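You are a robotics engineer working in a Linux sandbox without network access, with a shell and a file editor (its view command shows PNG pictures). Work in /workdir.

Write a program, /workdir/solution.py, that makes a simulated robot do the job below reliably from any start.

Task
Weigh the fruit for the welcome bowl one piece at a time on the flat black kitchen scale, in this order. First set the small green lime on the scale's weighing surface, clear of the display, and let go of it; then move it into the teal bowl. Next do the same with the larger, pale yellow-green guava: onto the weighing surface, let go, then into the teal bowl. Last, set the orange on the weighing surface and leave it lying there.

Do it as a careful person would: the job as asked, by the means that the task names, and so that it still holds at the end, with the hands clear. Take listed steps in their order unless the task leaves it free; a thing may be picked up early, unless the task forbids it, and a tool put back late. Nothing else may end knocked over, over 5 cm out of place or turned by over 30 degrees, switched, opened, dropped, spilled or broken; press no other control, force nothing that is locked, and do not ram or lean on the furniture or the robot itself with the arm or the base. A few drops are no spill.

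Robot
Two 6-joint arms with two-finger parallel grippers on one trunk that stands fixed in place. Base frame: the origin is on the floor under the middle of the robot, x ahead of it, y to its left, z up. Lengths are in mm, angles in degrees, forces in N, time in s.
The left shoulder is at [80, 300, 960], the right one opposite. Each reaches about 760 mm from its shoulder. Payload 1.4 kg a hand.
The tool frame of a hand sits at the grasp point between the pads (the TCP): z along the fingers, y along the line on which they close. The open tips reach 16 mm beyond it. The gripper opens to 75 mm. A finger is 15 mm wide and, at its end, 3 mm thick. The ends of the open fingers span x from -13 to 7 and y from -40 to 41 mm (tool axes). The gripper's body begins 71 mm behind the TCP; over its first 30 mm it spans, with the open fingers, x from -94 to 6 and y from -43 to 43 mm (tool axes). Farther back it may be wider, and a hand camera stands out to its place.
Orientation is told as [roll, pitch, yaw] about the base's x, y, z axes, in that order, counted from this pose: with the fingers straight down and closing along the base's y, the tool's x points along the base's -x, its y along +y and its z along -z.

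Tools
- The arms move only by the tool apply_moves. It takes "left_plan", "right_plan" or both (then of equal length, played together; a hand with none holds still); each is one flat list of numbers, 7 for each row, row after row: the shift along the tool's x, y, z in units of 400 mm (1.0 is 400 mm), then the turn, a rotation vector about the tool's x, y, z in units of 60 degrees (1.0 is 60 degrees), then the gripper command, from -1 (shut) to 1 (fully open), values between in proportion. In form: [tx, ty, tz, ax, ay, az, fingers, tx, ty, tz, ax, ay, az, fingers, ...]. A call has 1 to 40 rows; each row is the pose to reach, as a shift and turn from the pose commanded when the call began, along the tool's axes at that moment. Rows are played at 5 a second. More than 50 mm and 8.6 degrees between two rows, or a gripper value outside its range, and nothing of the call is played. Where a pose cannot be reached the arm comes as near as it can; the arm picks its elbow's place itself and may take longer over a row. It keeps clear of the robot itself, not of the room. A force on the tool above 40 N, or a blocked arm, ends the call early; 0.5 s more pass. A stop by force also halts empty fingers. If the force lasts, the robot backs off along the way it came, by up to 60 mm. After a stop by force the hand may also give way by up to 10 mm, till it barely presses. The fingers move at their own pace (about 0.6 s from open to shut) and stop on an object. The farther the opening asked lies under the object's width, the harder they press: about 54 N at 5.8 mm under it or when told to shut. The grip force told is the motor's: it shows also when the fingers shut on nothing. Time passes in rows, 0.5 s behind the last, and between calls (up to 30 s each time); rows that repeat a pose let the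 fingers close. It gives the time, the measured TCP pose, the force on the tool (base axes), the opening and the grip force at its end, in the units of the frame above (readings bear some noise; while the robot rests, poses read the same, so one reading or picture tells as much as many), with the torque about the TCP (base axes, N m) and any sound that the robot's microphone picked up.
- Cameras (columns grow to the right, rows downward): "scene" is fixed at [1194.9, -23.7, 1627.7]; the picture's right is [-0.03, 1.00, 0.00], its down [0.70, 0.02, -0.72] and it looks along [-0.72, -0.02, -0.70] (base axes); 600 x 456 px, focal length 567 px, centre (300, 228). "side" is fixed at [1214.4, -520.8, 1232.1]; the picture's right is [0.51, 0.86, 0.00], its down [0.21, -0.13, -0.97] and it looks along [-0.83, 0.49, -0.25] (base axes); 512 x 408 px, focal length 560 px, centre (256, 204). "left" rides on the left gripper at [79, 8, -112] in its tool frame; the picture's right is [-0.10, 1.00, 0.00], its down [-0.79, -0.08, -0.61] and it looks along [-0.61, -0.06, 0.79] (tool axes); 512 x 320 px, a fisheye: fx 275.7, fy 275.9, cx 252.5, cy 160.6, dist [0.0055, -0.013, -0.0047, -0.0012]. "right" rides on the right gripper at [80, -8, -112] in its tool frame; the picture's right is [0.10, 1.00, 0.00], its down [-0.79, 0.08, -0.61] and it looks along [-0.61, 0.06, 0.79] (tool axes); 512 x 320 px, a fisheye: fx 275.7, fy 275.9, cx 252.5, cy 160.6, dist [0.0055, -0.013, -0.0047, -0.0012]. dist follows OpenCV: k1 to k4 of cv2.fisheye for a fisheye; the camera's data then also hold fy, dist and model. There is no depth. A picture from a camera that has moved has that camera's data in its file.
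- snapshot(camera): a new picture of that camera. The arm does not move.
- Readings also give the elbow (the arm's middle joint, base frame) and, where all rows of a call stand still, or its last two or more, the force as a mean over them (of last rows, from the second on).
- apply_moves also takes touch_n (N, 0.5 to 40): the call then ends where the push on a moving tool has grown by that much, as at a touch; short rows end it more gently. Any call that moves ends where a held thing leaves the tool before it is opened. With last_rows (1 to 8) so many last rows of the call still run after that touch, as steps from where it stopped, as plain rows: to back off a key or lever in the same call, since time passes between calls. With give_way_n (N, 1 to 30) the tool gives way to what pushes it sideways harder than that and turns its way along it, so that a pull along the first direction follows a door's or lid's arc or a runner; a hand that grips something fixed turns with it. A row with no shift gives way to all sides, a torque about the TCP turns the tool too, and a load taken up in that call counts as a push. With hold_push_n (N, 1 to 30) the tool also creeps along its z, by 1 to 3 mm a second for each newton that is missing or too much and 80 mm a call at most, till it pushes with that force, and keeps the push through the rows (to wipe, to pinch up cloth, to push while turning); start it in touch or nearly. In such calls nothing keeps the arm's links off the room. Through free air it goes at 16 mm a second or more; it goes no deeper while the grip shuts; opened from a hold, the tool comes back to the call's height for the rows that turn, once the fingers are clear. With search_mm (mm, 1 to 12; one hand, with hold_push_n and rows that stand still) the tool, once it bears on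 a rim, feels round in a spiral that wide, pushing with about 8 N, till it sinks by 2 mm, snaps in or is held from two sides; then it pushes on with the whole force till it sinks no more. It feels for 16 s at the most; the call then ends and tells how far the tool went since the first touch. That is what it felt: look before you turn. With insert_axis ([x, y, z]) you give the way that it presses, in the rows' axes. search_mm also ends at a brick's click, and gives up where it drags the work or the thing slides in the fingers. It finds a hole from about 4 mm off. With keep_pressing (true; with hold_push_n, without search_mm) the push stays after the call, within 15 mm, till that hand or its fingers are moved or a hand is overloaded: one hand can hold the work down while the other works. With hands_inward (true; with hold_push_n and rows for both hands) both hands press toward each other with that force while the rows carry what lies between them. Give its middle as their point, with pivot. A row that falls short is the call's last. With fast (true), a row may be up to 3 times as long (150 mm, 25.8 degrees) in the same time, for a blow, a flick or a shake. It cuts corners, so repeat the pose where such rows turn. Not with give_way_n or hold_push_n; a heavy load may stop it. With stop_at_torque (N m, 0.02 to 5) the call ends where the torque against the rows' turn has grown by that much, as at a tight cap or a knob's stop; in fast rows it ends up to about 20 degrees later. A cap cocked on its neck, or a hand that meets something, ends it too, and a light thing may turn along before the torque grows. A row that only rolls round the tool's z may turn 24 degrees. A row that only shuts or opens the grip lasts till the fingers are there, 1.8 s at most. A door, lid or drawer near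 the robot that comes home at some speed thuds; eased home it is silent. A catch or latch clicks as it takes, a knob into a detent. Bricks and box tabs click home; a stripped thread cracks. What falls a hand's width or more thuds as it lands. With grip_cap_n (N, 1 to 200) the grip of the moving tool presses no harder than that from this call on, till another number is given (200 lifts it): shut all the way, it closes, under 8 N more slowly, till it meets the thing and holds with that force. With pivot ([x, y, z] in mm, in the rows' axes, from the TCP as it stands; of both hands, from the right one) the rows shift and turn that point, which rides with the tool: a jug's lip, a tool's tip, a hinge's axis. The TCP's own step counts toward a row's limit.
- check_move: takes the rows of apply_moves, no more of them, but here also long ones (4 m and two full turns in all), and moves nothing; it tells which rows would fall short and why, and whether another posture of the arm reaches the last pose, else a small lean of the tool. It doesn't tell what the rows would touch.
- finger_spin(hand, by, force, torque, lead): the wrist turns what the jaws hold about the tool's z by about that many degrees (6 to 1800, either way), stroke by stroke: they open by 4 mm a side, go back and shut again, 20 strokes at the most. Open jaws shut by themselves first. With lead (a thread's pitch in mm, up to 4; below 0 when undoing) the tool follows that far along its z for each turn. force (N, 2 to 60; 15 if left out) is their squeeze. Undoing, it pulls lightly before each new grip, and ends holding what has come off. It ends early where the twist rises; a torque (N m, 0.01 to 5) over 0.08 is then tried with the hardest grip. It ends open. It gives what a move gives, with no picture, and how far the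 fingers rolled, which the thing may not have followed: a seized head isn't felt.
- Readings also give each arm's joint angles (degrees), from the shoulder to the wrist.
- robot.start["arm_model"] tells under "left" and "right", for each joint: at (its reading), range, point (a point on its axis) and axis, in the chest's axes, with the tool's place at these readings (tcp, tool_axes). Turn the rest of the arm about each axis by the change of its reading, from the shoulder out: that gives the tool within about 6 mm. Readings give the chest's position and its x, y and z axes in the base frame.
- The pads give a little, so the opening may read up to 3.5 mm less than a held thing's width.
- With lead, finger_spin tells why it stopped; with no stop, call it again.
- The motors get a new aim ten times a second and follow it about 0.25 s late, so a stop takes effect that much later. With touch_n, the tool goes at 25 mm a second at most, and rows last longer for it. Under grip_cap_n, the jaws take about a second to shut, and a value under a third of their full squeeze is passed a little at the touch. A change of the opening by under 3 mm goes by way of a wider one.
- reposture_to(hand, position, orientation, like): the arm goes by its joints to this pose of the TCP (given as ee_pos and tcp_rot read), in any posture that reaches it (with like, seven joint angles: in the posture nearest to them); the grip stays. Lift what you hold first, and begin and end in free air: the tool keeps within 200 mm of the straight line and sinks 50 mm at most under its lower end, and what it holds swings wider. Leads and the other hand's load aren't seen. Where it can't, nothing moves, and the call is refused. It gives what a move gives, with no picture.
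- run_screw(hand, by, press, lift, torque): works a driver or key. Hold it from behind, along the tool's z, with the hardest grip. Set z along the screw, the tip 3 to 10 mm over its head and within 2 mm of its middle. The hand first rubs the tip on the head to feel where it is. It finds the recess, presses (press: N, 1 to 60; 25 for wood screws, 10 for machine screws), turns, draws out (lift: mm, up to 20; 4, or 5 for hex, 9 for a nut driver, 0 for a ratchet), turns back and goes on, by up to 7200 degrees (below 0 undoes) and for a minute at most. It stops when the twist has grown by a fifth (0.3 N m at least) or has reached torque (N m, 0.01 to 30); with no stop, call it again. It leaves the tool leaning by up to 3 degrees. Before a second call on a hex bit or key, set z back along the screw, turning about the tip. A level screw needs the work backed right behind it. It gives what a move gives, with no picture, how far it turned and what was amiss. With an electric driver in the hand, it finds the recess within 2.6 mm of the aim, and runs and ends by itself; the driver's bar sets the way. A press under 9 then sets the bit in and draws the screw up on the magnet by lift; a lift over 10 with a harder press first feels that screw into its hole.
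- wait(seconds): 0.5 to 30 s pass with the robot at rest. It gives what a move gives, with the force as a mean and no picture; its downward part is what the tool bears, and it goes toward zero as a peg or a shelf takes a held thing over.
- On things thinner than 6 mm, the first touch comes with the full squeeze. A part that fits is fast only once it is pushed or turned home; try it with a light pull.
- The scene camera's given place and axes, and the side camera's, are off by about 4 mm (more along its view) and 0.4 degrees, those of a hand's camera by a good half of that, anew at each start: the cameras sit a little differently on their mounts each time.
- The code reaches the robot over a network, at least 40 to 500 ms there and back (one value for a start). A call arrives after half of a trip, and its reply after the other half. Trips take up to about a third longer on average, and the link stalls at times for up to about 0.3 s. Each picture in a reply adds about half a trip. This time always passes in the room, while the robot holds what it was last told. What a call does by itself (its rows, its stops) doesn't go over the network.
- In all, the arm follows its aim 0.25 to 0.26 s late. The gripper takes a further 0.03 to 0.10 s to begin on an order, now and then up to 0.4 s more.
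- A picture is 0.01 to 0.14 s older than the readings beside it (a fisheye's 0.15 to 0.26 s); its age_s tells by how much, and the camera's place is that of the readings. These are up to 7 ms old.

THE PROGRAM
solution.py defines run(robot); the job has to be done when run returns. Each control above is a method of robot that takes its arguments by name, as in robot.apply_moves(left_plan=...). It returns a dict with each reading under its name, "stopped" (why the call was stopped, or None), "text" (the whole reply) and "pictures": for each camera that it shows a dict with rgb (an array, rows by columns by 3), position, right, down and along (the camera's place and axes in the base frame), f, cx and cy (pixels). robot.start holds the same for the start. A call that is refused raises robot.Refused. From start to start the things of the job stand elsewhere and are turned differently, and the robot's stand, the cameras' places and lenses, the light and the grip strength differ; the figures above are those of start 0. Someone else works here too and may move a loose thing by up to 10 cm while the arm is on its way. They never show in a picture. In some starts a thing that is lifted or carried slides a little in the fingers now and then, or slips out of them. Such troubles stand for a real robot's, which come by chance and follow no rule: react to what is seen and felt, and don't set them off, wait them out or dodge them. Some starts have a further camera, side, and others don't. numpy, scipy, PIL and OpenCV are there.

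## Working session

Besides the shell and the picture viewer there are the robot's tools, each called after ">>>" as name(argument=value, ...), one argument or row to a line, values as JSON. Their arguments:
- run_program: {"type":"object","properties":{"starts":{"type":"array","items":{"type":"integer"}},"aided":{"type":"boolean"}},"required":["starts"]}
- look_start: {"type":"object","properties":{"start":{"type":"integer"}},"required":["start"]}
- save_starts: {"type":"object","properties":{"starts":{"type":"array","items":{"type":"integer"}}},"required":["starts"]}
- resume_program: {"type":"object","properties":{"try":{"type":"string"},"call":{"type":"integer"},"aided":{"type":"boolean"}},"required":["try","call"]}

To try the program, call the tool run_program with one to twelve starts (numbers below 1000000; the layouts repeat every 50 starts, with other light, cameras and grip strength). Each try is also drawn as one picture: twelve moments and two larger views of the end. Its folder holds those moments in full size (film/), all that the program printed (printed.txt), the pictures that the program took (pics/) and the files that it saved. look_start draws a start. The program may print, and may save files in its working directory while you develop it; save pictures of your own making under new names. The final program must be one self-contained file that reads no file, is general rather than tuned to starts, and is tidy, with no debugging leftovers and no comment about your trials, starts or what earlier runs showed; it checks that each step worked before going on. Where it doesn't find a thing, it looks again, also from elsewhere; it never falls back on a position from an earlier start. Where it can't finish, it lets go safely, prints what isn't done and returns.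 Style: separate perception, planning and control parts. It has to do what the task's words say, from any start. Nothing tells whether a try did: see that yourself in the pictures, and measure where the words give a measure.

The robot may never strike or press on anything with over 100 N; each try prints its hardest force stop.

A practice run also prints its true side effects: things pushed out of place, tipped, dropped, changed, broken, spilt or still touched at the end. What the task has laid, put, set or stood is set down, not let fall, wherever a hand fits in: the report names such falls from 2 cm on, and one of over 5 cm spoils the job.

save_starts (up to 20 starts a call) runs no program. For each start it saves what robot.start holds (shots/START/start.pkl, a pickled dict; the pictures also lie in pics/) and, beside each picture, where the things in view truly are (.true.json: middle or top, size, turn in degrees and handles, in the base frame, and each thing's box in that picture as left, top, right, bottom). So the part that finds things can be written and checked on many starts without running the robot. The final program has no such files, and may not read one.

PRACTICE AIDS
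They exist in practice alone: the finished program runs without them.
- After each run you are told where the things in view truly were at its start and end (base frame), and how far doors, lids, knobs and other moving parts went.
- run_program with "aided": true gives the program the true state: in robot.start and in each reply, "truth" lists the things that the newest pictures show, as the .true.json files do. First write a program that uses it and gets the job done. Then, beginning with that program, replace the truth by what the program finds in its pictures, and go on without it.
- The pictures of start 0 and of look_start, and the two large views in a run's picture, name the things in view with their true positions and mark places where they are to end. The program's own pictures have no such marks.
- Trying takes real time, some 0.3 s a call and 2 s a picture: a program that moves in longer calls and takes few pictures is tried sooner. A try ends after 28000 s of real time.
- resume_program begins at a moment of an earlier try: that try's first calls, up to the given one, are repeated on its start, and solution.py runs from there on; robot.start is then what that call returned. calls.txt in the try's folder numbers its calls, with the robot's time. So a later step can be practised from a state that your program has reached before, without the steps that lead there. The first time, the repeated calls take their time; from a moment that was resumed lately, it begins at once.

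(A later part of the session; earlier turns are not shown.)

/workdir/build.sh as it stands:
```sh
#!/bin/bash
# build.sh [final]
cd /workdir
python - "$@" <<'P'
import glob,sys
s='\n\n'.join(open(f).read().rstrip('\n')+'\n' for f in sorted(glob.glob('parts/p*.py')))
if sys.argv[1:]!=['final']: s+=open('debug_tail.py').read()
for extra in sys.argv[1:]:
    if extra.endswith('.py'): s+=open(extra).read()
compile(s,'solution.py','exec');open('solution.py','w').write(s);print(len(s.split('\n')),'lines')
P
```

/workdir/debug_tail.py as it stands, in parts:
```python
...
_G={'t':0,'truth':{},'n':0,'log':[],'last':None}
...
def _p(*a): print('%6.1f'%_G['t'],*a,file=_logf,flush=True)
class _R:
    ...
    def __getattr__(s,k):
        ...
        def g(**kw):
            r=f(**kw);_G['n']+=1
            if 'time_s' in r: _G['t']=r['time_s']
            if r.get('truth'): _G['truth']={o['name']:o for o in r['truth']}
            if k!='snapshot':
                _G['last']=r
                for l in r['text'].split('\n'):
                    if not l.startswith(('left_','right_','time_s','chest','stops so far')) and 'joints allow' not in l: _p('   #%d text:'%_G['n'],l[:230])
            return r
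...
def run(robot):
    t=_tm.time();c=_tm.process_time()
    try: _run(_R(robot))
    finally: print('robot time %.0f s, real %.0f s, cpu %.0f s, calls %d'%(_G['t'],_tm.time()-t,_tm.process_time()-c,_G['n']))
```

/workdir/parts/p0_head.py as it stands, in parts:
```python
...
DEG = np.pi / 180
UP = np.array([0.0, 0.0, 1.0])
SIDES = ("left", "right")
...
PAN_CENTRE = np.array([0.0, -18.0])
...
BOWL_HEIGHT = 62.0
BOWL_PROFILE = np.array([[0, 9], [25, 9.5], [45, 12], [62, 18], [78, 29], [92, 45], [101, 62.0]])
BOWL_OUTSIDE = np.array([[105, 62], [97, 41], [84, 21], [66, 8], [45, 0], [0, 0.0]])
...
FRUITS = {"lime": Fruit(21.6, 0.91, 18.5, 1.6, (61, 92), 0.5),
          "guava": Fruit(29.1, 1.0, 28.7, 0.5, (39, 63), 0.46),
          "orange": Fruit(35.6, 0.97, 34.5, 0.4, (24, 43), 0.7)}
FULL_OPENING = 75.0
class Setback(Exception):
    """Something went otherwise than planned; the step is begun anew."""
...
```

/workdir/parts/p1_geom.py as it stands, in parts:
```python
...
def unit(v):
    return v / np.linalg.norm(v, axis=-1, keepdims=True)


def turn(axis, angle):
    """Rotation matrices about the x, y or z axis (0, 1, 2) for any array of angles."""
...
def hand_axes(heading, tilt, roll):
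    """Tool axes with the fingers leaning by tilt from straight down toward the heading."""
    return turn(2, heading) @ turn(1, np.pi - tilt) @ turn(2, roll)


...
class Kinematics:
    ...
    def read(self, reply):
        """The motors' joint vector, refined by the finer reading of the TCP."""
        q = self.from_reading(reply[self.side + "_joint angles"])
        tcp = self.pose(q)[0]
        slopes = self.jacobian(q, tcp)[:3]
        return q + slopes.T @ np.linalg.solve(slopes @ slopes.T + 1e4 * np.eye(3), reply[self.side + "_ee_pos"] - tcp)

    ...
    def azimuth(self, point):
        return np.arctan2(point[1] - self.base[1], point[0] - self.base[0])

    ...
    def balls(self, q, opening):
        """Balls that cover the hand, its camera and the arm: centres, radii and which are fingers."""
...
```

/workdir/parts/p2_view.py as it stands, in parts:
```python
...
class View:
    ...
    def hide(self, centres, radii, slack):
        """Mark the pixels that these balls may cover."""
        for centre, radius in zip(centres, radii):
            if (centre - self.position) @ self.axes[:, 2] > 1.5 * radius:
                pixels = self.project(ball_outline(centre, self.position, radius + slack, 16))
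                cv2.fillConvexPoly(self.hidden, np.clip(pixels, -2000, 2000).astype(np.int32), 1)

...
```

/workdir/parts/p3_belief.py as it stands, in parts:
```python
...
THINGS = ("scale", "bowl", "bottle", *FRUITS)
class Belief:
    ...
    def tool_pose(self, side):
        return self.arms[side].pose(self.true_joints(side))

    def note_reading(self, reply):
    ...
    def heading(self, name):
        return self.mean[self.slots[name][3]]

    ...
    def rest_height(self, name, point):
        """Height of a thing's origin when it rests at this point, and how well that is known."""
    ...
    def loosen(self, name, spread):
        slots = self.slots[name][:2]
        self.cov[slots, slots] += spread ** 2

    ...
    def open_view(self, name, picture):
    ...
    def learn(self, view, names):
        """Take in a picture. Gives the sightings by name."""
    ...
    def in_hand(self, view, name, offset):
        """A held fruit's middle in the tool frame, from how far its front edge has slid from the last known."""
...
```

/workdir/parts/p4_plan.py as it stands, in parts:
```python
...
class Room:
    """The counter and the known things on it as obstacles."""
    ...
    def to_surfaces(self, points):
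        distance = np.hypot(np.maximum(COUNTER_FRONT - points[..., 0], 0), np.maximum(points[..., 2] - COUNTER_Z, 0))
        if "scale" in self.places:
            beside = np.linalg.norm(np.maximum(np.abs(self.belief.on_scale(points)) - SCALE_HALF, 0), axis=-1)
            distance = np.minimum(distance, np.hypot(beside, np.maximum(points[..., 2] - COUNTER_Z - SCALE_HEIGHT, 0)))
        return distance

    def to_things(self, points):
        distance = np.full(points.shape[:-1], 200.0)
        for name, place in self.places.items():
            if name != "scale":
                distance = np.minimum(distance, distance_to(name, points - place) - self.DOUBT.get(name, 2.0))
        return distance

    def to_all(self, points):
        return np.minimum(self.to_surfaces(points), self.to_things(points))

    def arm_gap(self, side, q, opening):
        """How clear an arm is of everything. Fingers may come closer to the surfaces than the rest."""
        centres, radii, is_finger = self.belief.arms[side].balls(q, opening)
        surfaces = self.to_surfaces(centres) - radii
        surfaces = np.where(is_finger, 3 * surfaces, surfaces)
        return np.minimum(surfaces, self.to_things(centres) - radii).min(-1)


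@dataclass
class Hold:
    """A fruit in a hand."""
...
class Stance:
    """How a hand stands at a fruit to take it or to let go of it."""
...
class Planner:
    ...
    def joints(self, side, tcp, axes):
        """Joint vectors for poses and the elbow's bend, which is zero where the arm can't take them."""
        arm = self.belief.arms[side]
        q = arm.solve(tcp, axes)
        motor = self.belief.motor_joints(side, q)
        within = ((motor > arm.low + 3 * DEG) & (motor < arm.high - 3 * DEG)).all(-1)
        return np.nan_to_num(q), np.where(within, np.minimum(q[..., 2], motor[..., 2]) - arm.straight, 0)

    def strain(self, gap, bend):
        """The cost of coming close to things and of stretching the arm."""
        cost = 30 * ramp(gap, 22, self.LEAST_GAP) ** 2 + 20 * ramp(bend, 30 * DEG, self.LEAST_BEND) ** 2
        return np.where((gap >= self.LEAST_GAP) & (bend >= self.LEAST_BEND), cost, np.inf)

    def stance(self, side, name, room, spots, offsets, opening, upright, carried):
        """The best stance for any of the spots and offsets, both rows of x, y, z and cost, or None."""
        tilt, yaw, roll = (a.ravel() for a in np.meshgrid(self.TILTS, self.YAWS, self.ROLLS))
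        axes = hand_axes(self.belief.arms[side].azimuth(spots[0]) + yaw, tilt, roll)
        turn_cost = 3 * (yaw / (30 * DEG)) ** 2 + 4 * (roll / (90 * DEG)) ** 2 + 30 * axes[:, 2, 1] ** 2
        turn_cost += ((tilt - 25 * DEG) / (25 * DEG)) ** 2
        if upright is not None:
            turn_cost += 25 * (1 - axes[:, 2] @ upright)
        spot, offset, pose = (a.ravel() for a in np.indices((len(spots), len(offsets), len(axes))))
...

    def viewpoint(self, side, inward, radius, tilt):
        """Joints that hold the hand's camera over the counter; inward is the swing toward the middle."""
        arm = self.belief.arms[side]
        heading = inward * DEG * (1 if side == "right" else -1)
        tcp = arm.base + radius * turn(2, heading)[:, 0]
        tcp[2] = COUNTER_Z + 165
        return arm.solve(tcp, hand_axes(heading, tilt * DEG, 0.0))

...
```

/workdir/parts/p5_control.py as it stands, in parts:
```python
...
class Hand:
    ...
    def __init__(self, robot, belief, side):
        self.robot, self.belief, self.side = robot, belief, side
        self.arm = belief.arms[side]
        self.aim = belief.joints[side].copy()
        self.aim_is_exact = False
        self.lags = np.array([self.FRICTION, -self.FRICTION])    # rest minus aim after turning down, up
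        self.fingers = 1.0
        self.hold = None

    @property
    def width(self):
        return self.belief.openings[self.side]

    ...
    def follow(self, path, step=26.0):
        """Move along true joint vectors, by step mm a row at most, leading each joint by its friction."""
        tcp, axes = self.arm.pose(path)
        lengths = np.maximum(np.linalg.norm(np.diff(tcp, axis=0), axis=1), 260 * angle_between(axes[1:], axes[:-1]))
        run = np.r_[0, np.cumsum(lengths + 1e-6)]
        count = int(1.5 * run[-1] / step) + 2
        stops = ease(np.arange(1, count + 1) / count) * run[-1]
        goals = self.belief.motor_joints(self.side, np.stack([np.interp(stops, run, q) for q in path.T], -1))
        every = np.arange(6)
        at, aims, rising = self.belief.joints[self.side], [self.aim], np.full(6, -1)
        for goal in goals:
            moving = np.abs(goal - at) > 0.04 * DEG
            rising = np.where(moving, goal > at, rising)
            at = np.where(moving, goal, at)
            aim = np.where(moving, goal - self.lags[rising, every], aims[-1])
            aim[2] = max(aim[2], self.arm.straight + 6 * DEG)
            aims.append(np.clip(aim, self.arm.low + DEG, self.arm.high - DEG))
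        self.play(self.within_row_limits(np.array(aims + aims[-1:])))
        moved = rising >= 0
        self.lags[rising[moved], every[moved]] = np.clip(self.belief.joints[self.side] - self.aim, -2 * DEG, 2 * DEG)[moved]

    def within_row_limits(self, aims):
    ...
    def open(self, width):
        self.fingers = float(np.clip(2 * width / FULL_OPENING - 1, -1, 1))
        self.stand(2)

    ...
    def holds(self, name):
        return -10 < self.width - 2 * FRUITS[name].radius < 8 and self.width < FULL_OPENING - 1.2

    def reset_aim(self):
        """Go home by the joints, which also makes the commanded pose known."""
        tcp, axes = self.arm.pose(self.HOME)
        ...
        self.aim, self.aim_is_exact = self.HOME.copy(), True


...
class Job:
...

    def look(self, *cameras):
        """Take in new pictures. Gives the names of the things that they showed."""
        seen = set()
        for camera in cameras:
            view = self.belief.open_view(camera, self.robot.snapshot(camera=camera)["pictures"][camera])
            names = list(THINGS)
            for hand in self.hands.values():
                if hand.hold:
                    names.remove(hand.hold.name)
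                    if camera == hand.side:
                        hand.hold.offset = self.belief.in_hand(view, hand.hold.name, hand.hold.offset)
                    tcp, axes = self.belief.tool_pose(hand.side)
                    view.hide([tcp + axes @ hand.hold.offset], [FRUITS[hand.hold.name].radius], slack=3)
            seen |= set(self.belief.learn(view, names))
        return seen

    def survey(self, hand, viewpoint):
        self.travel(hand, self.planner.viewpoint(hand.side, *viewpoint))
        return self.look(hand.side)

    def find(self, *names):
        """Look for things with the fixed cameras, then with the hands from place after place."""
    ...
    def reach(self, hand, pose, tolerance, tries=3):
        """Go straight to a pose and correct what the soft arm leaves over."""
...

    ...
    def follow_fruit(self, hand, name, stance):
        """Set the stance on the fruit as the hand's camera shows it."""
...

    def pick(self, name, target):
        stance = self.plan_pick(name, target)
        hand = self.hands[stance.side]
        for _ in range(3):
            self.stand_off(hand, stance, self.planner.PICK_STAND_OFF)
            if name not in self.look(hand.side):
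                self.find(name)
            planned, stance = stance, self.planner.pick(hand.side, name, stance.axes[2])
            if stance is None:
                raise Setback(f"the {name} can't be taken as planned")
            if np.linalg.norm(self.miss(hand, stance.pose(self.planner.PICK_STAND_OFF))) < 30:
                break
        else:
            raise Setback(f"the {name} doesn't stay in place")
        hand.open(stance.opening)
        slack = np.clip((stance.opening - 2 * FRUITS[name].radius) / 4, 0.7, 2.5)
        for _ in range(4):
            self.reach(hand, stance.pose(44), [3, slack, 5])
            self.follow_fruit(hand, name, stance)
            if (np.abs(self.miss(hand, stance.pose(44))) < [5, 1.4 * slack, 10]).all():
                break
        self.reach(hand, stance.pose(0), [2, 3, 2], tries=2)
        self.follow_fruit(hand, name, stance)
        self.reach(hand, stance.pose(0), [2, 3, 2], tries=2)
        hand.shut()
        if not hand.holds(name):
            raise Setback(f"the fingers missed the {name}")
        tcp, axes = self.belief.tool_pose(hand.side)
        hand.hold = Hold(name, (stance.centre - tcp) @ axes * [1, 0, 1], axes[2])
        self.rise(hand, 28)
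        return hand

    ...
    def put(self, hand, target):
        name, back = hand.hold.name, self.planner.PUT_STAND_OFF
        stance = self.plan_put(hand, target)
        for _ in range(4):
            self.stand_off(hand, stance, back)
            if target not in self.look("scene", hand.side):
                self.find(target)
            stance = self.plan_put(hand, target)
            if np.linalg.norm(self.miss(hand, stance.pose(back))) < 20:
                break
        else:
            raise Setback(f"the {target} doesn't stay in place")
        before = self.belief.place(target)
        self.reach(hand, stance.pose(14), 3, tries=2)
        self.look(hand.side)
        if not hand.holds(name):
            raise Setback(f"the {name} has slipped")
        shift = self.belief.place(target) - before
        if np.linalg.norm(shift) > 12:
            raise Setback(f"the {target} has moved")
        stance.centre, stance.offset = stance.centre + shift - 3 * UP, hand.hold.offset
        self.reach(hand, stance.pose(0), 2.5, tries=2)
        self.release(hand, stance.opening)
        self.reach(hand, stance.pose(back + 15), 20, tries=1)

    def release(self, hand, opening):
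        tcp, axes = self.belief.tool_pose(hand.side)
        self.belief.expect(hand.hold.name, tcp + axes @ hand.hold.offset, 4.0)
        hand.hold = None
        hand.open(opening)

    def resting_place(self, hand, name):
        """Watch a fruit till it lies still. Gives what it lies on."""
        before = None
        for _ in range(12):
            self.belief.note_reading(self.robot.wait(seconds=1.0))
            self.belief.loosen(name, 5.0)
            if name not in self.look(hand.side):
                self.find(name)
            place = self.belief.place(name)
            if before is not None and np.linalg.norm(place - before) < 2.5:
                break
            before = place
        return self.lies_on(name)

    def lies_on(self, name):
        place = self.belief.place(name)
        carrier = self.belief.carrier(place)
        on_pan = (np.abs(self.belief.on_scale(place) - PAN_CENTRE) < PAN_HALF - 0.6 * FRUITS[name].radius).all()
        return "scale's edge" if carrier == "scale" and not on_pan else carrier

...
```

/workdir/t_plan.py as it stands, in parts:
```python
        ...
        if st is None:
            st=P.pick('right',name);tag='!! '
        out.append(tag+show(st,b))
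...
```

```bash
cd /workdir && python - <<'E'
p='parts/p0_head.py';s=open(p).read()
s=s.replace("BOWL_PROFILE = np.array([[0, 9], [25, 9.5], [45, 12], [62, 18], [78, 29], [92, 45], [101, 62.0]])","BOWL_PROFILE = np.array([[0, 5], [38, 5.5], [52, 8], [64, 13], [80, 25], [92, 43], [100, 62.0]])")
open(p,'w').write(s)
p='parts/p4_plan.py';s=open(p).read()
old=s[s.index("    def arm_gap("):s.index("@dataclass\nclass Hold")]
s=s.replace(old,'''    def arm_gap(self, side, q, opening):
        """How clear an arm is of everything. The fingers may come closer than the rest."""
        centres, radii, is_finger = self.belief.arms[side].balls(q, opening)
        surfaces = (self.to_surfaces(centres) - radii) * np.where(is_finger, 3, 1)
        things = (self.to_things(centres) - radii) * np.where(is_finger, 1.6, 1)
        return np.minimum(surfaces, things).min(-1)


''')
old=s[s.index("    def stance(self, side"):s.index("    def viewpoint(")]
new='''    def stance(self, side, hold, room, spots, opening, carried):
        """The best stance for any of the spots, which are rows of x, y, z and cost, or None."""
        tilt, yaw, roll = (a.ravel() for a in np.meshgrid(self.TILTS, self.YAWS, self.ROLLS))
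        axes = hand_axes(self.belief.arms[side].azimuth(spots[0]) + yaw, tilt, roll)
        turn_cost = 3 * (yaw / (30 * DEG)) ** 2 + 4 * (roll / (90 * DEG)) ** 2 + 30 * axes[:, 2, 1] ** 2
        turn_cost += ((tilt - 25 * DEG) / (25 * DEG)) ** 2
        if hold.upright is not None:
            turn_cost += 25 * (1 - axes[:, 2] @ hold.upright)
        spot, pose = (a.ravel() for a in np.indices((len(spots), len(axes))))
        q, bend = self.joints(side, spots[spot, :3] - (axes @ hold.offset)[pose], axes[pose])
        plain_cost = turn_cost[pose] + spots[spot, 3]
        at_least = plain_cost + self.strain(np.inf, bend)
        order = np.argsort(at_least)[:np.isfinite(at_least).sum()]
        best, best_cost = None, np.inf
        for batch in np.array_split(order, len(order) // 500 + 1):
            if not len(batch) or at_least[batch[0]] > best_cost:
                break
            costs = plain_cost[batch] + self.strain(room.arm_gap(side, q[batch], opening), bend[batch])
            for k, cost in zip(batch[np.argsort(costs)[:20]], np.sort(costs)):
                for steepness in ((0.2, 0.4, 0.7) if carried else (0.0, 0.3)) if cost < best_cost else ():
                    way = unit(steepness * UP - (1 - steepness) * axes[pose[k], :, 2])
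                    option = Stance(side, spots[spot[k], :3].copy(), axes[pose[k]], hold.offset, way, opening, 0.0)
                    option.cost = plain_cost[k] + (1 - steepness if carried else steepness)
                    option.cost += self.way_strain(option, hold.name if carried else None, room)
                    if option.cost < best_cost:
                        best, best_cost = option, option.cost
        return best

    def way_strain(self, stance, carried, room):
        """The strain on the way into a stance; carried names the fruit that is brought along."""
        back = np.linspace(0, self.PUT_STAND_OFF if carried else self.PICK_STAND_OFF, 8)
        tcp, axes = stance.pose(back[:, None])
        q, bend = self.joints(stance.side, tcp, axes)
        gap = room.arm_gap(stance.side, q, stance.opening)
        if carried:
            fruit_gap = room.to_all(tcp + axes @ stance.offset) - FRUITS[carried].radius
            gap = np.minimum(gap, fruit_gap + np.maximum(26 - 0.3 * back, 4))
        return float(self.strain(gap.min(), bend.min()))

    def pick(self, side, hold, without=()):
        """A stance to take a fruit where it lies, so that it is then held in this way."""
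        room, spots = Room(self.belief, [hold.name, *without]), np.r_[self.belief.place(hold.name), 0][None]
        return self.stance(side, hold, room, spots, min(2 * FRUITS[hold.name].radius + 24, FULL_OPENING), carried=False)

    def put(self, side, hold, target):
        """A stance to set a fruit down on the scale or in the bowl."""
        spots = self.spots(side, hold.name, target)
        if not len(spots):
            return None
        opening = min(2 * FRUITS[hold.name].radius + (6 if target == "bowl" else 16), FULL_OPENING)
        return self.stance(side, hold, Room(self.belief, [hold.name]), spots, opening, carried=True)

    def spots(self, side, name, target):
        """Where a fruit's middle may be let go of, as rows of x, y, z and cost."""
        if target == "scale":
            middle = self.belief.place("scale") + turn(2, self.belief.heading("scale"))[:, :2] @ PAN_CENTRE
            rings, heights = {0: 0, 14: 4, 28: 16}, {0: 0}
        else:
            middle = self.belief.place("bowl")
            rings, heights = {0: 0, 20: 1, 34: 2, 45: 4, 54: 7, 62: 12, 68: 20}, {0: 0, 5: 6, 10: 16, 16: 36, 24: 80}
        back = self.belief.arms[side].azimuth(middle) + np.pi
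        spots = []
        for radius, cost in rings.items():
            for angle in np.arange(-3, 4) * 30 * DEG if radius else [0]:
                point = middle + turn(2, back + angle)[:, 0] * radius
                rest = self.belief.rest_height(name, point)[0]
                spots += [[*point[:2], rest + height, cost + fall_cost] for height, fall_cost in heights.items()]
        spots = np.array(spots)
        return spots[Room(self.belief, [name, "bowl"]).to_things(spots[:, :3]) > FRUITS[name].radius + 1]

    def move(self, name, target, without=()):
        """The stance to take a fruit with the arm and grip that can best bring it to the target, or None."""
        best, best_cost = None, np.inf
        for (offset, grip_cost), side in itertools.product(self.GRIPS, SIDES):
            hold = Hold(name, np.maximum(offset, [-np.inf, 0, 23 - FRUITS[name].height]), None)
            pick = grip_cost < best_cost and self.pick(side, hold, without)
            put = pick and grip_cost + pick.cost < best_cost and self.put(side, hold, target)
            if put and target == "scale":
                pick = self.pick(side, Hold(name, hold.offset, put.axes[2]), without) or pick
            if put and grip_cost + pick.cost + put.cost < best_cost:
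                best, best_cost = pick, grip_cost + pick.cost + put.cost
        return best

'''
s=s.replace(old,new)
s=s.replace('''    RISE = ''','''    GRIPS = (([-3, 0, 0], 0), ([-1, 0, 7], 7), ([1.5, 0, 9], 20))    # the fruit's middle in the tool frame, cost
    RISE = ''')
open(p,'w').write(s)

p='parts/p5_control.py';s=open(p).read()
s=s.replace('''        moved = rising >= 0
        self.lags[rising[moved], every[moved]] = np.clip(self.belief.joints[self.side] - self.aim, -2 * DEG, 2 * DEG)[moved]
''','''        lag = np.clip(self.belief.joints[self.side] - self.aim, -2.5 * DEG, 2.5 * DEG)
        change = np.where(rising >= 0, lag - self.lags[rising, every], 0)
        self.lags[rising, every] += change
        if self.loaded != bool(self.hold):
            self.lags[1 - rising % 2, every] += change
            self.loaded = bool(self.hold)
''')
s=s.replace('''        self.hold = None

    @property
    def width''','''        self.hold = None
        self.loaded = False      # whether the lags are those with a fruit in the hand

    @property
    def width''')
s=s.replace("planned, stance = stance, self.planner.pick(hand.side, name, stance.axes[2])","stance = self.planner.pick(hand.side, Hold(name, stance.offset, stance.axes[2]))")
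s=s.replace('''        self.reach(hand, stance.pose(0), [2, 3, 2], tries=2)
        self.follow_fruit(hand, name, stance)
        self.reach(hand, stance.pose(0), [2, 3, 2], tries=2)
''','''        self.reach(hand, stance.pose(0), 5, tries=1)
        self.follow_fruit(hand, name, stance)
        self.reach(hand, stance.pose(0), [2.5, 4, 2.5])
''')
old=s[s.index("    def look(self, *cameras):"):s.index("    def survey(")]
s=s.replace(old,'''    def take_in(self, camera, picture):
        view = self.belief.open_view(camera, picture)
        names = list(THINGS)
        for hand in self.hands.values():
            if hand.hold:
                names.remove(hand.hold.name)
                if camera == hand.side:
                    hand.hold.offset = self.belief.in_hand(view, hand.hold.name, hand.hold.offset)
                tcp, axes = self.belief.tool_pose(hand.side)
                view.hide([tcp + axes @ hand.hold.offset], [FRUITS[hand.hold.name].radius], slack=3)
        return set(self.belief.learn(view, names))

    def look(self, *cameras):
        """Take in new pictures. Gives the names of the things that they showed."""
        return set().union(*(self.take_in(camera, self.robot.snapshot(camera=camera)["pictures"][camera])
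                             for camera in cameras))

''')
s=s.replace('''        for hand in self.hands.values():
            hand.reset_aim()
        self.look(*self.fixed_cameras)
''','''        for camera in self.fixed_cameras:
            self.take_in(camera, self.robot.start["pictures"][camera])
        for hand in self.hands.values():
            hand.reset_aim()
''')
old=s[s.index("        before = self.belief.place(target)\n"):s.index("    def release(")]
s=s.replace(old,'''        self.reach(hand, stance.pose(14), 4, tries=2)
        if target != "bowl":
            before = self.belief.place(target)
            self.look(hand.side)
            shift = self.belief.place(target) - before
            if np.linalg.norm(shift) > 12:
                raise Setback(f"the {target} has moved")
            stance.centre, stance.offset = stance.centre + shift - 3 * UP, hand.hold.offset
        if not hand.holds(name):
            raise Setback(f"the {name} has slipped")
        self.reach(hand, stance.pose(0), 3, tries=2)
        self.release(hand, stance.opening + 4)
        self.reach(hand, stance.pose(back + 15), 20, tries=1)

''')
old=s[s.index("    def resting_place("):s.index("    def lies_on(")]
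s=s.replace(old,'''    def resting_place(self, hand, name):
        """Watch a fruit till it lies still or in the bowl. Gives what it lies on."""
        before = None
        for _ in range(12):
            self.belief.note_reading(self.robot.wait(seconds=1.0))
            self.belief.loosen(name, 8.0)
            if self.lies_on(name) == "bowl" or name not in self.look(hand.side):
                self.find(name)
            place = self.belief.place(name)
            if self.lies_on(name) == "bowl" or before is not None and np.linalg.norm(place - before) < 2.5:
                break
            before = place
        return self.lies_on(name)

''')
open(p,'w').write(s)

p='debug_tail.py';s=open(p).read()
s=s.replace("r=f(**kw);_G['n']+=1","t0=_tm.time();r=f(**kw);_G['n']+=1;kk=k+kw.get('camera','');_G.setdefault('T',{}).setdefault(kk,[]).append(_tm.time()-t0)")
s=s.replace("    finally: print(","    finally: _p({k:(len(v),round(sum(v))) for k,v in _G['T'].items()});print(")
open(p,'w').write(s)
p='t_plan.py';s=open(p).read()
s=s.replace("st=P.pick('right',name)","st=P.pick('right',Hold(name,np.array([1.5,0,9]),None))")
open(p,'w').write(s)
E
./build.sh; python t_plan.py | cut -c1-220
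```

```text
1510 lines
0 7.4s l t30 y-0 r-0 b75 off[-1, 0, 7] c0 | ->l t48 y-0 r-0 b28 off[-1, 0, 7] c60 R68 h10 | r t30 y7 r11 b46 off[-3, 0, 0] c1 | ->l t48 y-3 r-3 b24 off[-1, 0, 7] c33 R68 h5 | r t30 y-0 r-0 b89 off[-3, 0, 0] c0
1 6.0s l t30 y-0 r-0 b79 off[-1, 0, 7] c0 | ->l t57 y0 r20 b23 off[-1, 0, 7] c40 R20 h5 | r t35 y0 r0 b42 off[-3, 0, 0] c1 | ->l t48 y-3 r-3 b37 off[-1, 0, 7] c32 R68 h5 | r t25 y0 r0 b74 off[-3, 0, 0] c0
2 8.0s l t30 y-0 r-0 b87 off[-1, 0, 7] c0 | ->l t54 y0 r20 b19 off[-1, 0, 7] c47 R20 h10 | r t57 y-12 r-8 b29 off[-1, 0, 7] c33 | ->l t48 y-3 r-3 b37 off[-1, 0, 7] c31 R68 h5 | r t30 y0 r0 b33 off[-3, 0, 0] c0
3 5.2s l t30 y-0 r-0 b80 off[-1, 0, 7] c0 | ->l t51 y-0 r-0 b29 off[-1, 0, 7] c62 R68 h10 | r t54 y-10 r-28 b22 off[-1, 0, 7] c10 | ->l t51 y-3 r-3 b25 off[-1, 0, 7] c35 R68 h5 | r t30 y0 r0 b70 off[-3, 0, 0] c0
4 6.0s l t30 y-0 r-0 b83 off[-1, 0, 7] c0 | ->l t51 y-0 r-0 b30 off[-1, 0, 7] c62 R68 h10 | r t60 y1 r-19 b18 off[-1, 0, 7] c42 | ->l t51 y-3 r-3 b27 off[-1, 0, 7] c34 R68 h5 | r t30 y0 r0 b95 off[-3, 0, 0] c0
5 5.2s l t40 y0 r0 b112 off[-1, 0, 7] c0 | ->r t54 y0 r0 b25 off[-1, 0, 7] c70 R68 h10 | r t48 y0 r0 b32 off[-3, 0, 0] c3 | ->r t57 y-4 r-2 b32 off[-1, 0, 7] c42 R68 h5 | r t25 y0 r0 b73 off[-3, 0, 0] c0
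6 6.6s l t35 y-0 r-0 b86 off[-1, 0, 7] c0 | ->r t51 y0 r0 b28 off[-1, 0, 7] c62 R68 h10 | r t30 y0 r0 b45 off[-3, 0, 0] c0 | ->r t51 y-3 r-3 b24 off[-1, 0, 7] c35 R68 h5 | r t44 y0 r0 b27 off[-3, 0, 0] c2
7 4.7s l t30 y0 r0 b93 off[-1, 0, 7] c0 | ->l t51 y0 r0 b23 off[-1, 0, 7] c64 R68 h10 | !! NONE | ->l t54 y-3 r-2 b31 off[-1, 0, 7] c37 R68 h5 | l t40 y0 r0 b37 off[-3, 0, 0] c0
8 5.6s l t30 y0 r0 b87 off[-1, 0, 7] c0 | ->r t51 y-0 r-0 b28 off[-1, 0, 7] c63 R68 h10 | r t30 y-0 r-0 b37 off[-3, 0, 0] c0 | ->r t51 y-3 r-3 b23 off[-1, 0, 7] c36 R68 h5 | r t25 y-0 r-0 b70 off[-3, 0, 0] c0
9 6.2s l t30 y-0 r-0 b92 off[-1, 0, 7] c0 | ->l t51 y-0 r-0 b28 off[-1, 0, 7] c62 R68 h10 | !! NONE | ->l t51 y-3 r-3 b24 off[-1, 0, 7] c35 R68 h5 | r t30 y0 r0 b96 off[-3, 0, 0] c0
10 6.8s l t35 y8 r11 b79 off[-1, 0, 7] c1 | ->l t48 y-0 r-0 b18 off[-1, 0, 7] c31 R20 h0 | !! NONE | ->l t44 y-3 r-3 b32 off[-3, 0, 0] c36 R68 h5 | r t30 y-0 r-0 b61 off[-3, 0, 0] c0
11 6.2s l t40 y0 r0 b97 off[-1, 0, 7] c0 | ->r t51 y-0 r-0 b22 off[-1, 0, 7] c66 R68 h10 | r t60 y-11 r-27 b14 off[-1, 0, 7] c50 | ->r t54 y-3 r-2 b30 off[-1, 0, 7] c38 R68 h5 | r t25 y-0 r-0 b55 off[-3, 0, 0] c0
12 5.8s l t40 y-0 r-0 b89 off[-1, 0, 7] c0 | ->l t51 y-0 r-0 b26 off[-1, 0, 7] c63 R68 h10 | r t54 y1 r-19 b24 off[-1, 0, 7] c8 | ->l t54 y-3 r-3 b33 off[-1, 0, 7] c37 R68 h5 | r t30 y-0 r-0 b43 off[-3, 0, 0] c0
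13 5.5s l t35 y0 r0 b108 off[-1, 0, 7] c0 | ->r t51 y0 r0 b27 off[-1, 0, 7] c63 R68 h10 | r t51 y-22 r-19 b22 off[-3, 0, 0] c12 | ->r t51 y-3 r-3 b23 off[-1, 0, 7] c36 R68 h5 | r t25 y0 r0 b65 off[-3, 0, 0] c0
14 5.4s l t35 y0 r0 b82 off[-1, 0, 7] c0 | ->l t51 y0 r0 b24 off[-1, 0, 7] c64 R68 h10 | r t35 y-0 r-0 b31 off[-3, 0, 0] c1 | ->l t54 y-3 r-2 b32 off[-1, 0, 7] c37 R68 h5 | r t30 y-0 r-0 b89 off[-3, 0, 0] c0
15 5.7s l t30 y-0 r-0 b85 off[-1, 0, 7] c0 | ->r t48 y0 r0 b22 off[-1, 0, 7] c63 R68 h10 | r t40 y17 r22 b25 off[-3, 0, 0] c8 | ->r t51 y-3 r-3 b30 off[-1, 0, 7] c34 R68 h5 | r t25 y0 r0 b59 off[-3, 0, 0] c0
16 5.0s l t48 y31 r32 b74 off[-1, 0, 7] c7 | ->l t48 y0 r0 b26 off[-1, 0, 7] c23 R20 h5 | r t48 y-10 r-10 b35 off[-3, 0, 0] c3 | ->l t40 y-3 r-3 b26 off[-1, 0, 7] c27 R68 h0 | r t30 y0 r0 b66 off[-3, 0, 0] c0
17 5.0s l t30 y0 r0 b80 off[-1, 0, 7] c0 | ->r t51 y0 r0 b32 off[-1, 0, 7] c63 R68 h10 | r t20 y0 r0 b44 off[-3, 0, 0] c0 | ->r t51 y-3 r-3 b29 off[-1, 0, 7] c34 R68 h5 | r t25 y0 r0 b93 off[-3, 0, 0] c0
18 6.1s r t25 y-0 r-0 b36 off[-1, 0, 7] c0 | ->r t60 y-2 r-21 b18 off[-1, 0, 7] c57 R34 h10 | r t40 y9 r11 b32 off[-3, 0, 0] c2 | ->r t48 y-3 r-3 b27 off[-1, 0, 7] c32 R68 h5 | r t25 y-0 r-0 b76 off[-3, 0, 0] c0
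19 6.8s l t30 y-0 r-0 b98 off[-1, 0, 7] c0 | ->l t57 y2 r21 b16 off[-1, 0, 7] c53 R34 h5 | r t40 y9 r11 b39 off[-3, 0, 0] c1 | ->l t48 y-3 r-3 b34 off[-1, 0, 7] c31 R68 h5 | r t30 y-0 r-0 b70 off[-3, 0, 0] c0
20 4.9s l t30 y0 r0 b81 off[-1, 0, 7] c0 | ->r t51 y0 r0 b26 off[-1, 0, 7] c63 R68 h10 | r t44 y0 r0 b38 off[-3, 0, 0] c2 | ->r t51 y-3 r-3 b22 off[-1, 0, 7] c37 R68 h5 | r t25 y0 r0 b96 off[-3, 0, 0] c0
21 5.4s l t44 y0 r0 b82 off[-1, 0, 7] c1 | ->r t54 y-0 r-0 b18 off[-1, 0, 7] c45 R20 h5 | r t51 y11 r9 b22 off[-3, 0, 0] c10 | ->r t48 y-3 r-3 b29 off[-1, 0, 7] c32 R68 h5 | r t25 y-0 r-0 b49 off[-3, 0, 0] c0
22 6.4s l t40 y0 r0 b109 off[-1, 0, 7] c0 | ->r t48 y-0 r-0 b25 off[-1, 0, 7] c61 R68 h10 | !! NONE | ->r t51 y-3 r-3 b32 off[-1, 0, 7] c34 R68 h5 | r t25 y-0 r-0 b41 off[-3, 0, 0] c0
23 5.7s l t35 y0 r0 b94 off[-1, 0, 7] c0 | ->r t51 y-0 r-0 b30 off[-1, 0, 7] c63 R68 h10 | r t51 y-0 r-0 b21 off[-3, 0, 0] c11 | ->r t51 y-3 r-3 b26 off[-1, 0, 7] c35 R68 h5 | r t25 y-0 r-0 b83 off[-3, 0, 0] c0
24 7.8s l t30 y-0 r-0 b108 off[-1, 0, 7] c0 | ->r t57 y-2 r-21 b17 off[-1, 0, 7] c44 R34 h5 | !! NONE | ->r t48 y-3 r-3 b34 off[-1, 0, 7] c32 R68 h5 | r t25 y0 r0 b41 off[-3, 0, 0] c0
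25 5.2s l t48 y30 r32 b65 off[-1, 0, 7] c7 | ->r t54 y-0 r-0 b30 off[-1, 0, 7] c68 R68 h10 | r t51 y-22 r-19 b19 off[-3, 0, 0] c13 | ->r t54 y-3 r-2 b26 off[-1, 0, 7] c38 R68 h5 | r t30 y-0 r-0 b54 off[-3, 0, 0] c0
26 8.7s l t30 y0 r0 b103 off[-1, 0, 7] c0 | ->r t54 y-0 r-20 b21 off[-1, 0, 7] c33 R20 h5 | r t44 y0 r0 b30 off[-3, 0, 0] c2 | ->r t44 y-3 r-3 b30 off[-3, 0, 0] c36 R68 h5 | r t25 y0 r0 b79 off[-3, 0, 0] c0
27 5.9s l t44 y-10 r-10 b80 off[-1, 0, 7] c1 | ->r t48 y-0 r-0 b27 off[-1, 0, 7] c22 R20 h5 | !! NONE | ->r t40 y-3 r-3 b28 off[-1, 0, 7] c27 R68 h0 | r t35 y-0 r-0 b27 off[-3, 0, 0] c1
28 6.5s l t30 y0 r0 b72 off[-1, 0, 7] c0 | ->r t54 y0 r0 b27 off[-1, 0, 7] c69 R68 h10 | r t48 y-21 r-20 b36 off[-3, 0, 0] c5 | ->r t54 y-3 r-2 b24 off[-1, 0, 7] c40 R68 h5 | r t25 y0 r0 b83 off[-3, 0, 0] c0
29 8.9s l t30 y0 r0 b90 off[-1, 0, 7] c0 | ->l t54 y0 r20 b21 off[-1, 0, 7] c46 R20 h10 | r t44 y10 r10 b34 off[-3, 0, 0] c2 | ->l t48 y-3 r-3 b37 off[-1, 0, 7] c32 R68 h5 | r t30 y-0 r-0 b92 off[-3, 0, 0] c0
30 7.0s l t25 y-0 r-0 b69 off[-1, 0, 7] c0 | ->l t44 y-0 r-0 b21 off[-3, 0, 4] c21 R20 h5 | r t51 y-11 r-9 b26 off[-3, 0, 0] c8 | ->l t40 y-3 r-3 b29 off[-3, 0, 0] c32 R54 h5 | r t25 y-0 r-0 b78 off[-3, 0, 0] c0
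31 6.1s l t30 y-0 r-0 b93 off[-1, 0, 7] c0 | ->r t54 y-0 r-0 b29 off[-1, 0, 7] c69 R68 h10 | !! NONE | ->r t54 y-3 r-2 b25 off[-1, 0, 7] c39 R68 h5 | r t30 y-0 r-0 b91 off[-3, 0, 0] c0
32 6.2s l t44 y-0 r-0 b91 off[-1, 0, 7] c1 | ->l t51 y-0 r-0 b20 off[-1, 0, 7] c67 R68 h10 | r t35 y-0 r-0 b51 off[-3, 0, 0] c0 | ->l t54 y-3 r-2 b29 off[-1, 0, 7] c37 R68 h5 | l t40 y-0 r-0 b33 off[-3, 0, 0] c0
33 8.7s l t30 y0 r0 b79 off[-1, 0, 7] c0 | ->r t48 y-0 r-0 b22 off[-1, 0, 7] c63 R68 h10 | r t40 y-9 r-11 b35 off[-3, 0, 0] c2 | ->r t51 y-3 r-3 b30 off[-1, 0, 7] c34 R68 h5 | r t25 y-0 r-0 b84 off[-3, 0, 0] c0
34 7.5s l t40 y-9 r-11 b84 off[-1, 0, 7] c1 | ->l t51 y0 r0 b29 off[-1, 0, 7] c62 R68 h10 | r t51 y-22 r-19 b30 off[-3, 0, 0] c8 | ->l t51 y-3 r-3 b25 off[-1, 0, 7] c35 R68 h5 | r t25 y0 r0 b73 off[-3, 0, 0] c0
```

>>> run_program(
  starts=[0,2,5,6],
  aided=true,
)

```text
start 0: the program ran to its end; ended at 274 s after 143 calls; force stops 0; side effects: lime was let fall 3 cm into its place; guava was let fall 3 cm into its place; picture: runs/010_start0/film.png
truly, at the start (base frame, mm): lime middle [522.0, 175.0, 893.0], turned 92.0 degrees; kitchen scale pan top [500.0, -9.0, 893.0], turned 180.0 degrees; welcome fruit bowl middle [716.0, 14.0, 906.0], turned 173.0 degrees; guava middle [596.0, -195.0, 904.0], turned -155.0 degrees; orange middle [484.0, -252.0, 909.0], turned -139.0 degrees; kitchen scale tare button middle [445.0, 95.0, 894.0], slid to -0.0 (shut 0.0, open 2.0); body lotion bottle middle [620.0, 180.0, 930.0], turned 75.0 degrees; kitchen scale middle [500.0, 9.0, 884.0], turned 180.0 degrees; gift basket middle [700.0, 429.0, 897.0], turned 94.0 degrees; rose wine bottle middle [648.0, -522.0, 1036.0], turned 122.0 degrees
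truly, at the end (base frame, mm): lime middle [752.0, 5.0, 900.0], turned 1.0 degrees; kitchen scale pan top [500.0, -9.0, 893.0], turned -180.0 degrees; welcome fruit bowl middle [716.0, 14.0, 906.0], turned 173.0 degrees; guava middle [696.0, 8.0, 907.0], turned -107.0 degrees; orange middle [503.0, -9.0, 927.0], turned -111.0 degrees; kitchen scale tare button middle [445.0, 95.0, 894.0], slid to -0.0 (shut 0.0, open 2.0); body lotion bottle middle [620.0, 180.0, 930.0], turned 75.0 degrees; kitchen scale middle [500.0, 9.0, 884.0], turned -180.0 degrees; rose wine bottle middle [648.0, -522.0, 1036.0], turned 122.0 degrees; gift basket middle [700.0, 429.0, 897.0], turned 94.0 degrees
truly, parts that move: kitchen scale tare button slides from 0 (shut) to 2 (open) mm: -0 at the start, -0 to -0 on the way, -0 at the end; bowl drawer slides from 0 (shut) to 425 (open) mm: 0 at the start, 0 to 0 on the way, 0 at the end; gadget top drawer slides from 0 (shut) to 425 (open) mm: 0 at the start, 0 to 0 on the way, 0 at the end
setback at 81 s: the lime isn't before the hand
Done: the lime and the guava are weighed and in the bowl, and the orange lies on the scale.
robot time 274 s, real 815 s, cpu 55 s, calls 143

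start 2: the program ran to its end; ended at 240 s after 153 calls; force stops 0; side effects: none; picture: runs/010_start2/film.png
truly, at the start (base frame, mm): lime middle [498.0, 269.0, 893.0], turned 59.0 degrees; kitchen scale pan top [500.0, -8.0, 893.0], turned 180.0 degrees; welcome fruit bowl middle [701.0, 20.0, 906.0], turned -89.0 degrees; guava middle [740.0, -206.0, 904.0], turned -18.0 degrees; orange middle [620.0, -213.0, 909.0], turned -153.0 degrees; kitchen scale tare button middle [445.0, 96.0, 894.0], slid to -0.0 (shut 0.0, open 2.0); body lotion bottle middle [620.0, 180.0, 930.0], turned 75.0 degrees; kitchen scale middle [500.0, 10.0, 884.0], turned 180.0 degrees; gift basket middle [700.0, 430.0, 897.0], turned 94.0 degrees; rose wine bottle middle [648.0, -522.0, 1036.0], turned 122.0 degrees
truly, at the end (base frame, mm): lime middle [716.0, 51.0, 899.0], turned 44.0 degrees; kitchen scale pan top [500.0, -8.0, 893.0], turned -180.0 degrees; welcome fruit bowl middle [701.0, 20.0, 906.0], turned -89.0 degrees; guava middle [743.0, -211.0, 904.0], turned -17.0 degrees; orange middle [620.0, -213.0, 909.0], turned -153.0 degrees; kitchen scale tare button middle [445.0, 96.0, 894.0], slid to -0.0 (shut 0.0, open 2.0); chocolate bar middle [878.0, -479.0, 879.0], turned 39.0 degrees; chocolate bar middle [900.0, -501.0, 887.0], turned 33.0 degrees; kitchen scale middle [500.0, 10.0, 884.0], turned -180.0 degrees; rose wine bottle middle [648.0, -522.0, 1036.0], turned 122.0 degrees; body lotion bottle middle [620.0, 180.0, 930.0], turned 75.0 degrees; chocolate bar middle [921.0, -525.0, 879.0], turned 47.0 degrees; gadget top drawer middle [651.0, -54.0, 590.0], slid to 0.0 (shut 0.0, open 425.0); rose wine bottle middle [690.0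, -602.0, 1036.0], turned 102.0 degrees; chocolate bar middle [969.0, -565.0, 879.0], turned 54.0 degrees; gift basket middle [700.0, 430.0, 897.0], turned 94.0 degrees
truly, parts that move: kitchen scale tare button slides from 0 (shut) to 2 (open) mm: -0 at the start, -0 to -0 on the way, -0 at the end; bowl drawer slides from 0 (shut) to 425 (open) mm: 0 at the start, 0 to 0 on the way, 0 at the end; gadget top drawer slides from 0 (shut) to 425 (open) mm: 0 at the start, 0 to 0 on the way, 0 at the end
setback at 133 s: the fingers missed the guava
setback at 147 s: the guava doesn't stay in place
setback at 163 s: the guava isn't before the hand
setback at 179 s: the guava isn't before the hand
setback at 193 s: the guava isn't before the hand
setback at 207 s: the guava isn't before the hand
setback at 225 s: the guava isn't before the hand
setback at 239 s: the guava isn't before the hand
Stopped: the guava didn't get to the scale (the guava isn't before the hand).
Not done: guava to the scale, guava to the bowl, orange to the scale
robot time 239 s, real 715 s, cpu 56 s, calls 153

start 5: the program ran to its end; ended at 239 s after 128 calls; force stops 0; side effects: gift guava broken; lime was let fall 3 cm into its place; picture: runs/010_start5/film.png
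truly, at the start (base frame, mm): lime middle [431.0, 179.0, 893.0], turned -177.0 degrees; kitchen scale pan top [531.0, -88.0, 893.0], turned 180.0 degrees; welcome fruit bowl middle [749.0, -18.0, 906.0], turned 89.0 degrees; guava middle [706.0, -360.0, 904.0], turned 65.0 degrees; orange middle [514.0, -269.0, 909.0], turned 156.0 degrees; kitchen scale middle [531.0, -70.0, 884.0], turned 180.0 degrees; kitchen scale tare button middle [476.0, 16.0, 894.0], slid to -0.0 (shut 0.0, open 2.0); body lotion bottle middle [620.0, 130.0, 930.0], turned 75.0 degrees; gift basket middle [731.0, 350.0, 897.0], turned 94.0 degrees; coffee bag middle [651.0, 560.0, 937.0], turned 75.0 degrees; bowl drawer middle [665.0, 412.0, 640.0], slid to 0.0 (shut 0.0, open 425.0); rose wine bottle middle [648.0, -572.0, 1036.0], turned 122.0 degrees
truly, at the end (base frame, mm): lime middle [778.0, 14.0, 902.0], turned 159.0 degrees; kitchen scale pan top [531.0, -88.0, 893.0], turned -180.0 degrees; welcome fruit bowl middle [749.0, -18.0, 906.0], turned 89.0 degrees; guava middle [737.0, -11.0, 910.0], turned 131.0 degrees; orange middle [534.0, -88.0, 927.0], turned 176.0 degrees; kitchen scale middle [531.0, -70.0, 884.0], turned -180.0 degrees; kitchen scale tare button middle [476.0, 16.0, 894.0], slid to -0.0 (shut 0.0, open 2.0); body lotion bottle middle [620.0, 130.0, 930.0], turned 75.0 degrees; rose wine bottle middle [648.0, -572.0, 1036.0], turned 122.0 degrees; coffee bag middle [651.0, 560.0, 937.0], turned 75.0 degrees; gift basket middle [731.0, 350.0, 897.0], turned 94.0 degrees
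truly, parts that move: kitchen scale tare button slides from 0 (shut) to 2 (open) mm: -0 at the start, -0 to -0 on the way, -0 at the end; bowl drawer slides from 0 (shut) to 425 (open) mm: 0 at the start, 0 to 0 on the way, 0 at the end; gadget top drawer slides from 0 (shut) to 425 (open) mm: 0 at the start, 0 to 0 on the way, 0 at the end
Done: the lime and the guava are weighed and in the bowl, and the orange lies on the scale.
robot time 239 s, real 705 s, cpu 43 s, calls 128

start 6: the program ran to its end; ended at 261 s after 150 calls; force stops 0; side effects: guava was let fall 3 cm into its place; picture: runs/010_start6/film.png
truly, at the start (base frame, mm): lime middle [511.0, 172.0, 893.0], turned -118.0 degrees; kitchen scale pan top [532.0, -38.0, 893.0], turned 180.0 degrees; welcome fruit bowl middle [732.0, -20.0, 906.0], turned -10.0 degrees; guava middle [610.0, -317.0, 904.0], turned -14.0 degrees; orange middle [690.0, -215.0, 909.0], turned -132.0 degrees; kitchen scale tare button middle [477.0, 66.0, 894.0], slid to -0.0 (shut 0.0, open 2.0); body lotion bottle middle [620.0, 180.0, 930.0], turned 75.0 degrees; kitchen scale middle [532.0, -20.0, 884.0], turned 180.0 degrees; rose wine bottle middle [648.0, -522.0, 1036.0], turned 122.0 degrees; gift basket middle [732.0, 400.0, 897.0], turned 94.0 degrees
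truly, at the end (base frame, mm): lime middle [770.0, -26.0, 900.0], turned 20.0 degrees; kitchen scale pan top [532.0, -38.0, 893.0], turned -180.0 degrees; welcome fruit bowl middle [731.0, -20.0, 906.0], turned -9.0 degrees; guava middle [703.0, -1.0, 908.0], turned -59.0 degrees; orange middle [529.0, -37.0, 927.0], turned -110.0 degrees; kitchen scale tare button middle [477.0, 66.0, 894.0], slid to -0.0 (shut 0.0, open 2.0); body lotion bottle middle [620.0, 180.0, 930.0], turned 75.0 degrees; kitchen scale middle [532.0, -20.0, 884.0], turned -180.0 degrees; rose wine bottle middle [648.0, -522.0, 1036.0], turned 122.0 degrees
truly, parts that move: kitchen scale tare button slides from 0 (shut) to 2 (open) mm: -0 at the start, -0 to -0 on the way, -0 at the end; bowl drawer slides from 0 (shut) to 425 (open) mm: 0 at the start, 0 to 0 on the way, 0 at the end; gadget top drawer slides from 0 (shut) to 425 (open) mm: 0 at the start, 0 to 0 on the way, 0 at the end
setback at 199 s: the orange isn't before the hand
setback at 216 s: the orange isn't before the hand
Done: the lime and the guava are weighed and in the bowl, and the orange lies on the scale.
robot time 261 s, real 780 s, cpu 49 s, calls 150
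```

```bash
cd /workdir; for d in runs/010*; do tail -1 $d/log.txt; done
```

```text
 274.2 {'reposture_to': (2, 9), 'apply_moves': (82, 522), 'snapshotright': (18, 71), 'snapshotleft': (20, 76), 'snapshotscene': (13, 45), 'wait': (8, 29)}
 239.4 {'reposture_to': (2, 8), 'apply_moves': (93, 447), 'snapshotright': (27, 108), 'snapshotleft': (13, 42), 'snapshotscene': (13, 36), 'wait': (3, 7), 'snapshotside': (2, 6)}
 239.1 {'reposture_to': (2, 6), 'apply_moves': (72, 457), 'snapshotright': (24, 95), 'snapshotleft': (9, 32), 'snapshotscene': (12, 40), 'wait': (8, 26), 'snapshotside': (1, 5)}
 261.0 {'reposture_to': (2, 8), 'apply_moves': (87, 509), 'snapshotright': (30, 117), 'snapshotleft': (9, 29), 'snapshotscene': (14, 38), 'wait': (8, 24)}
```

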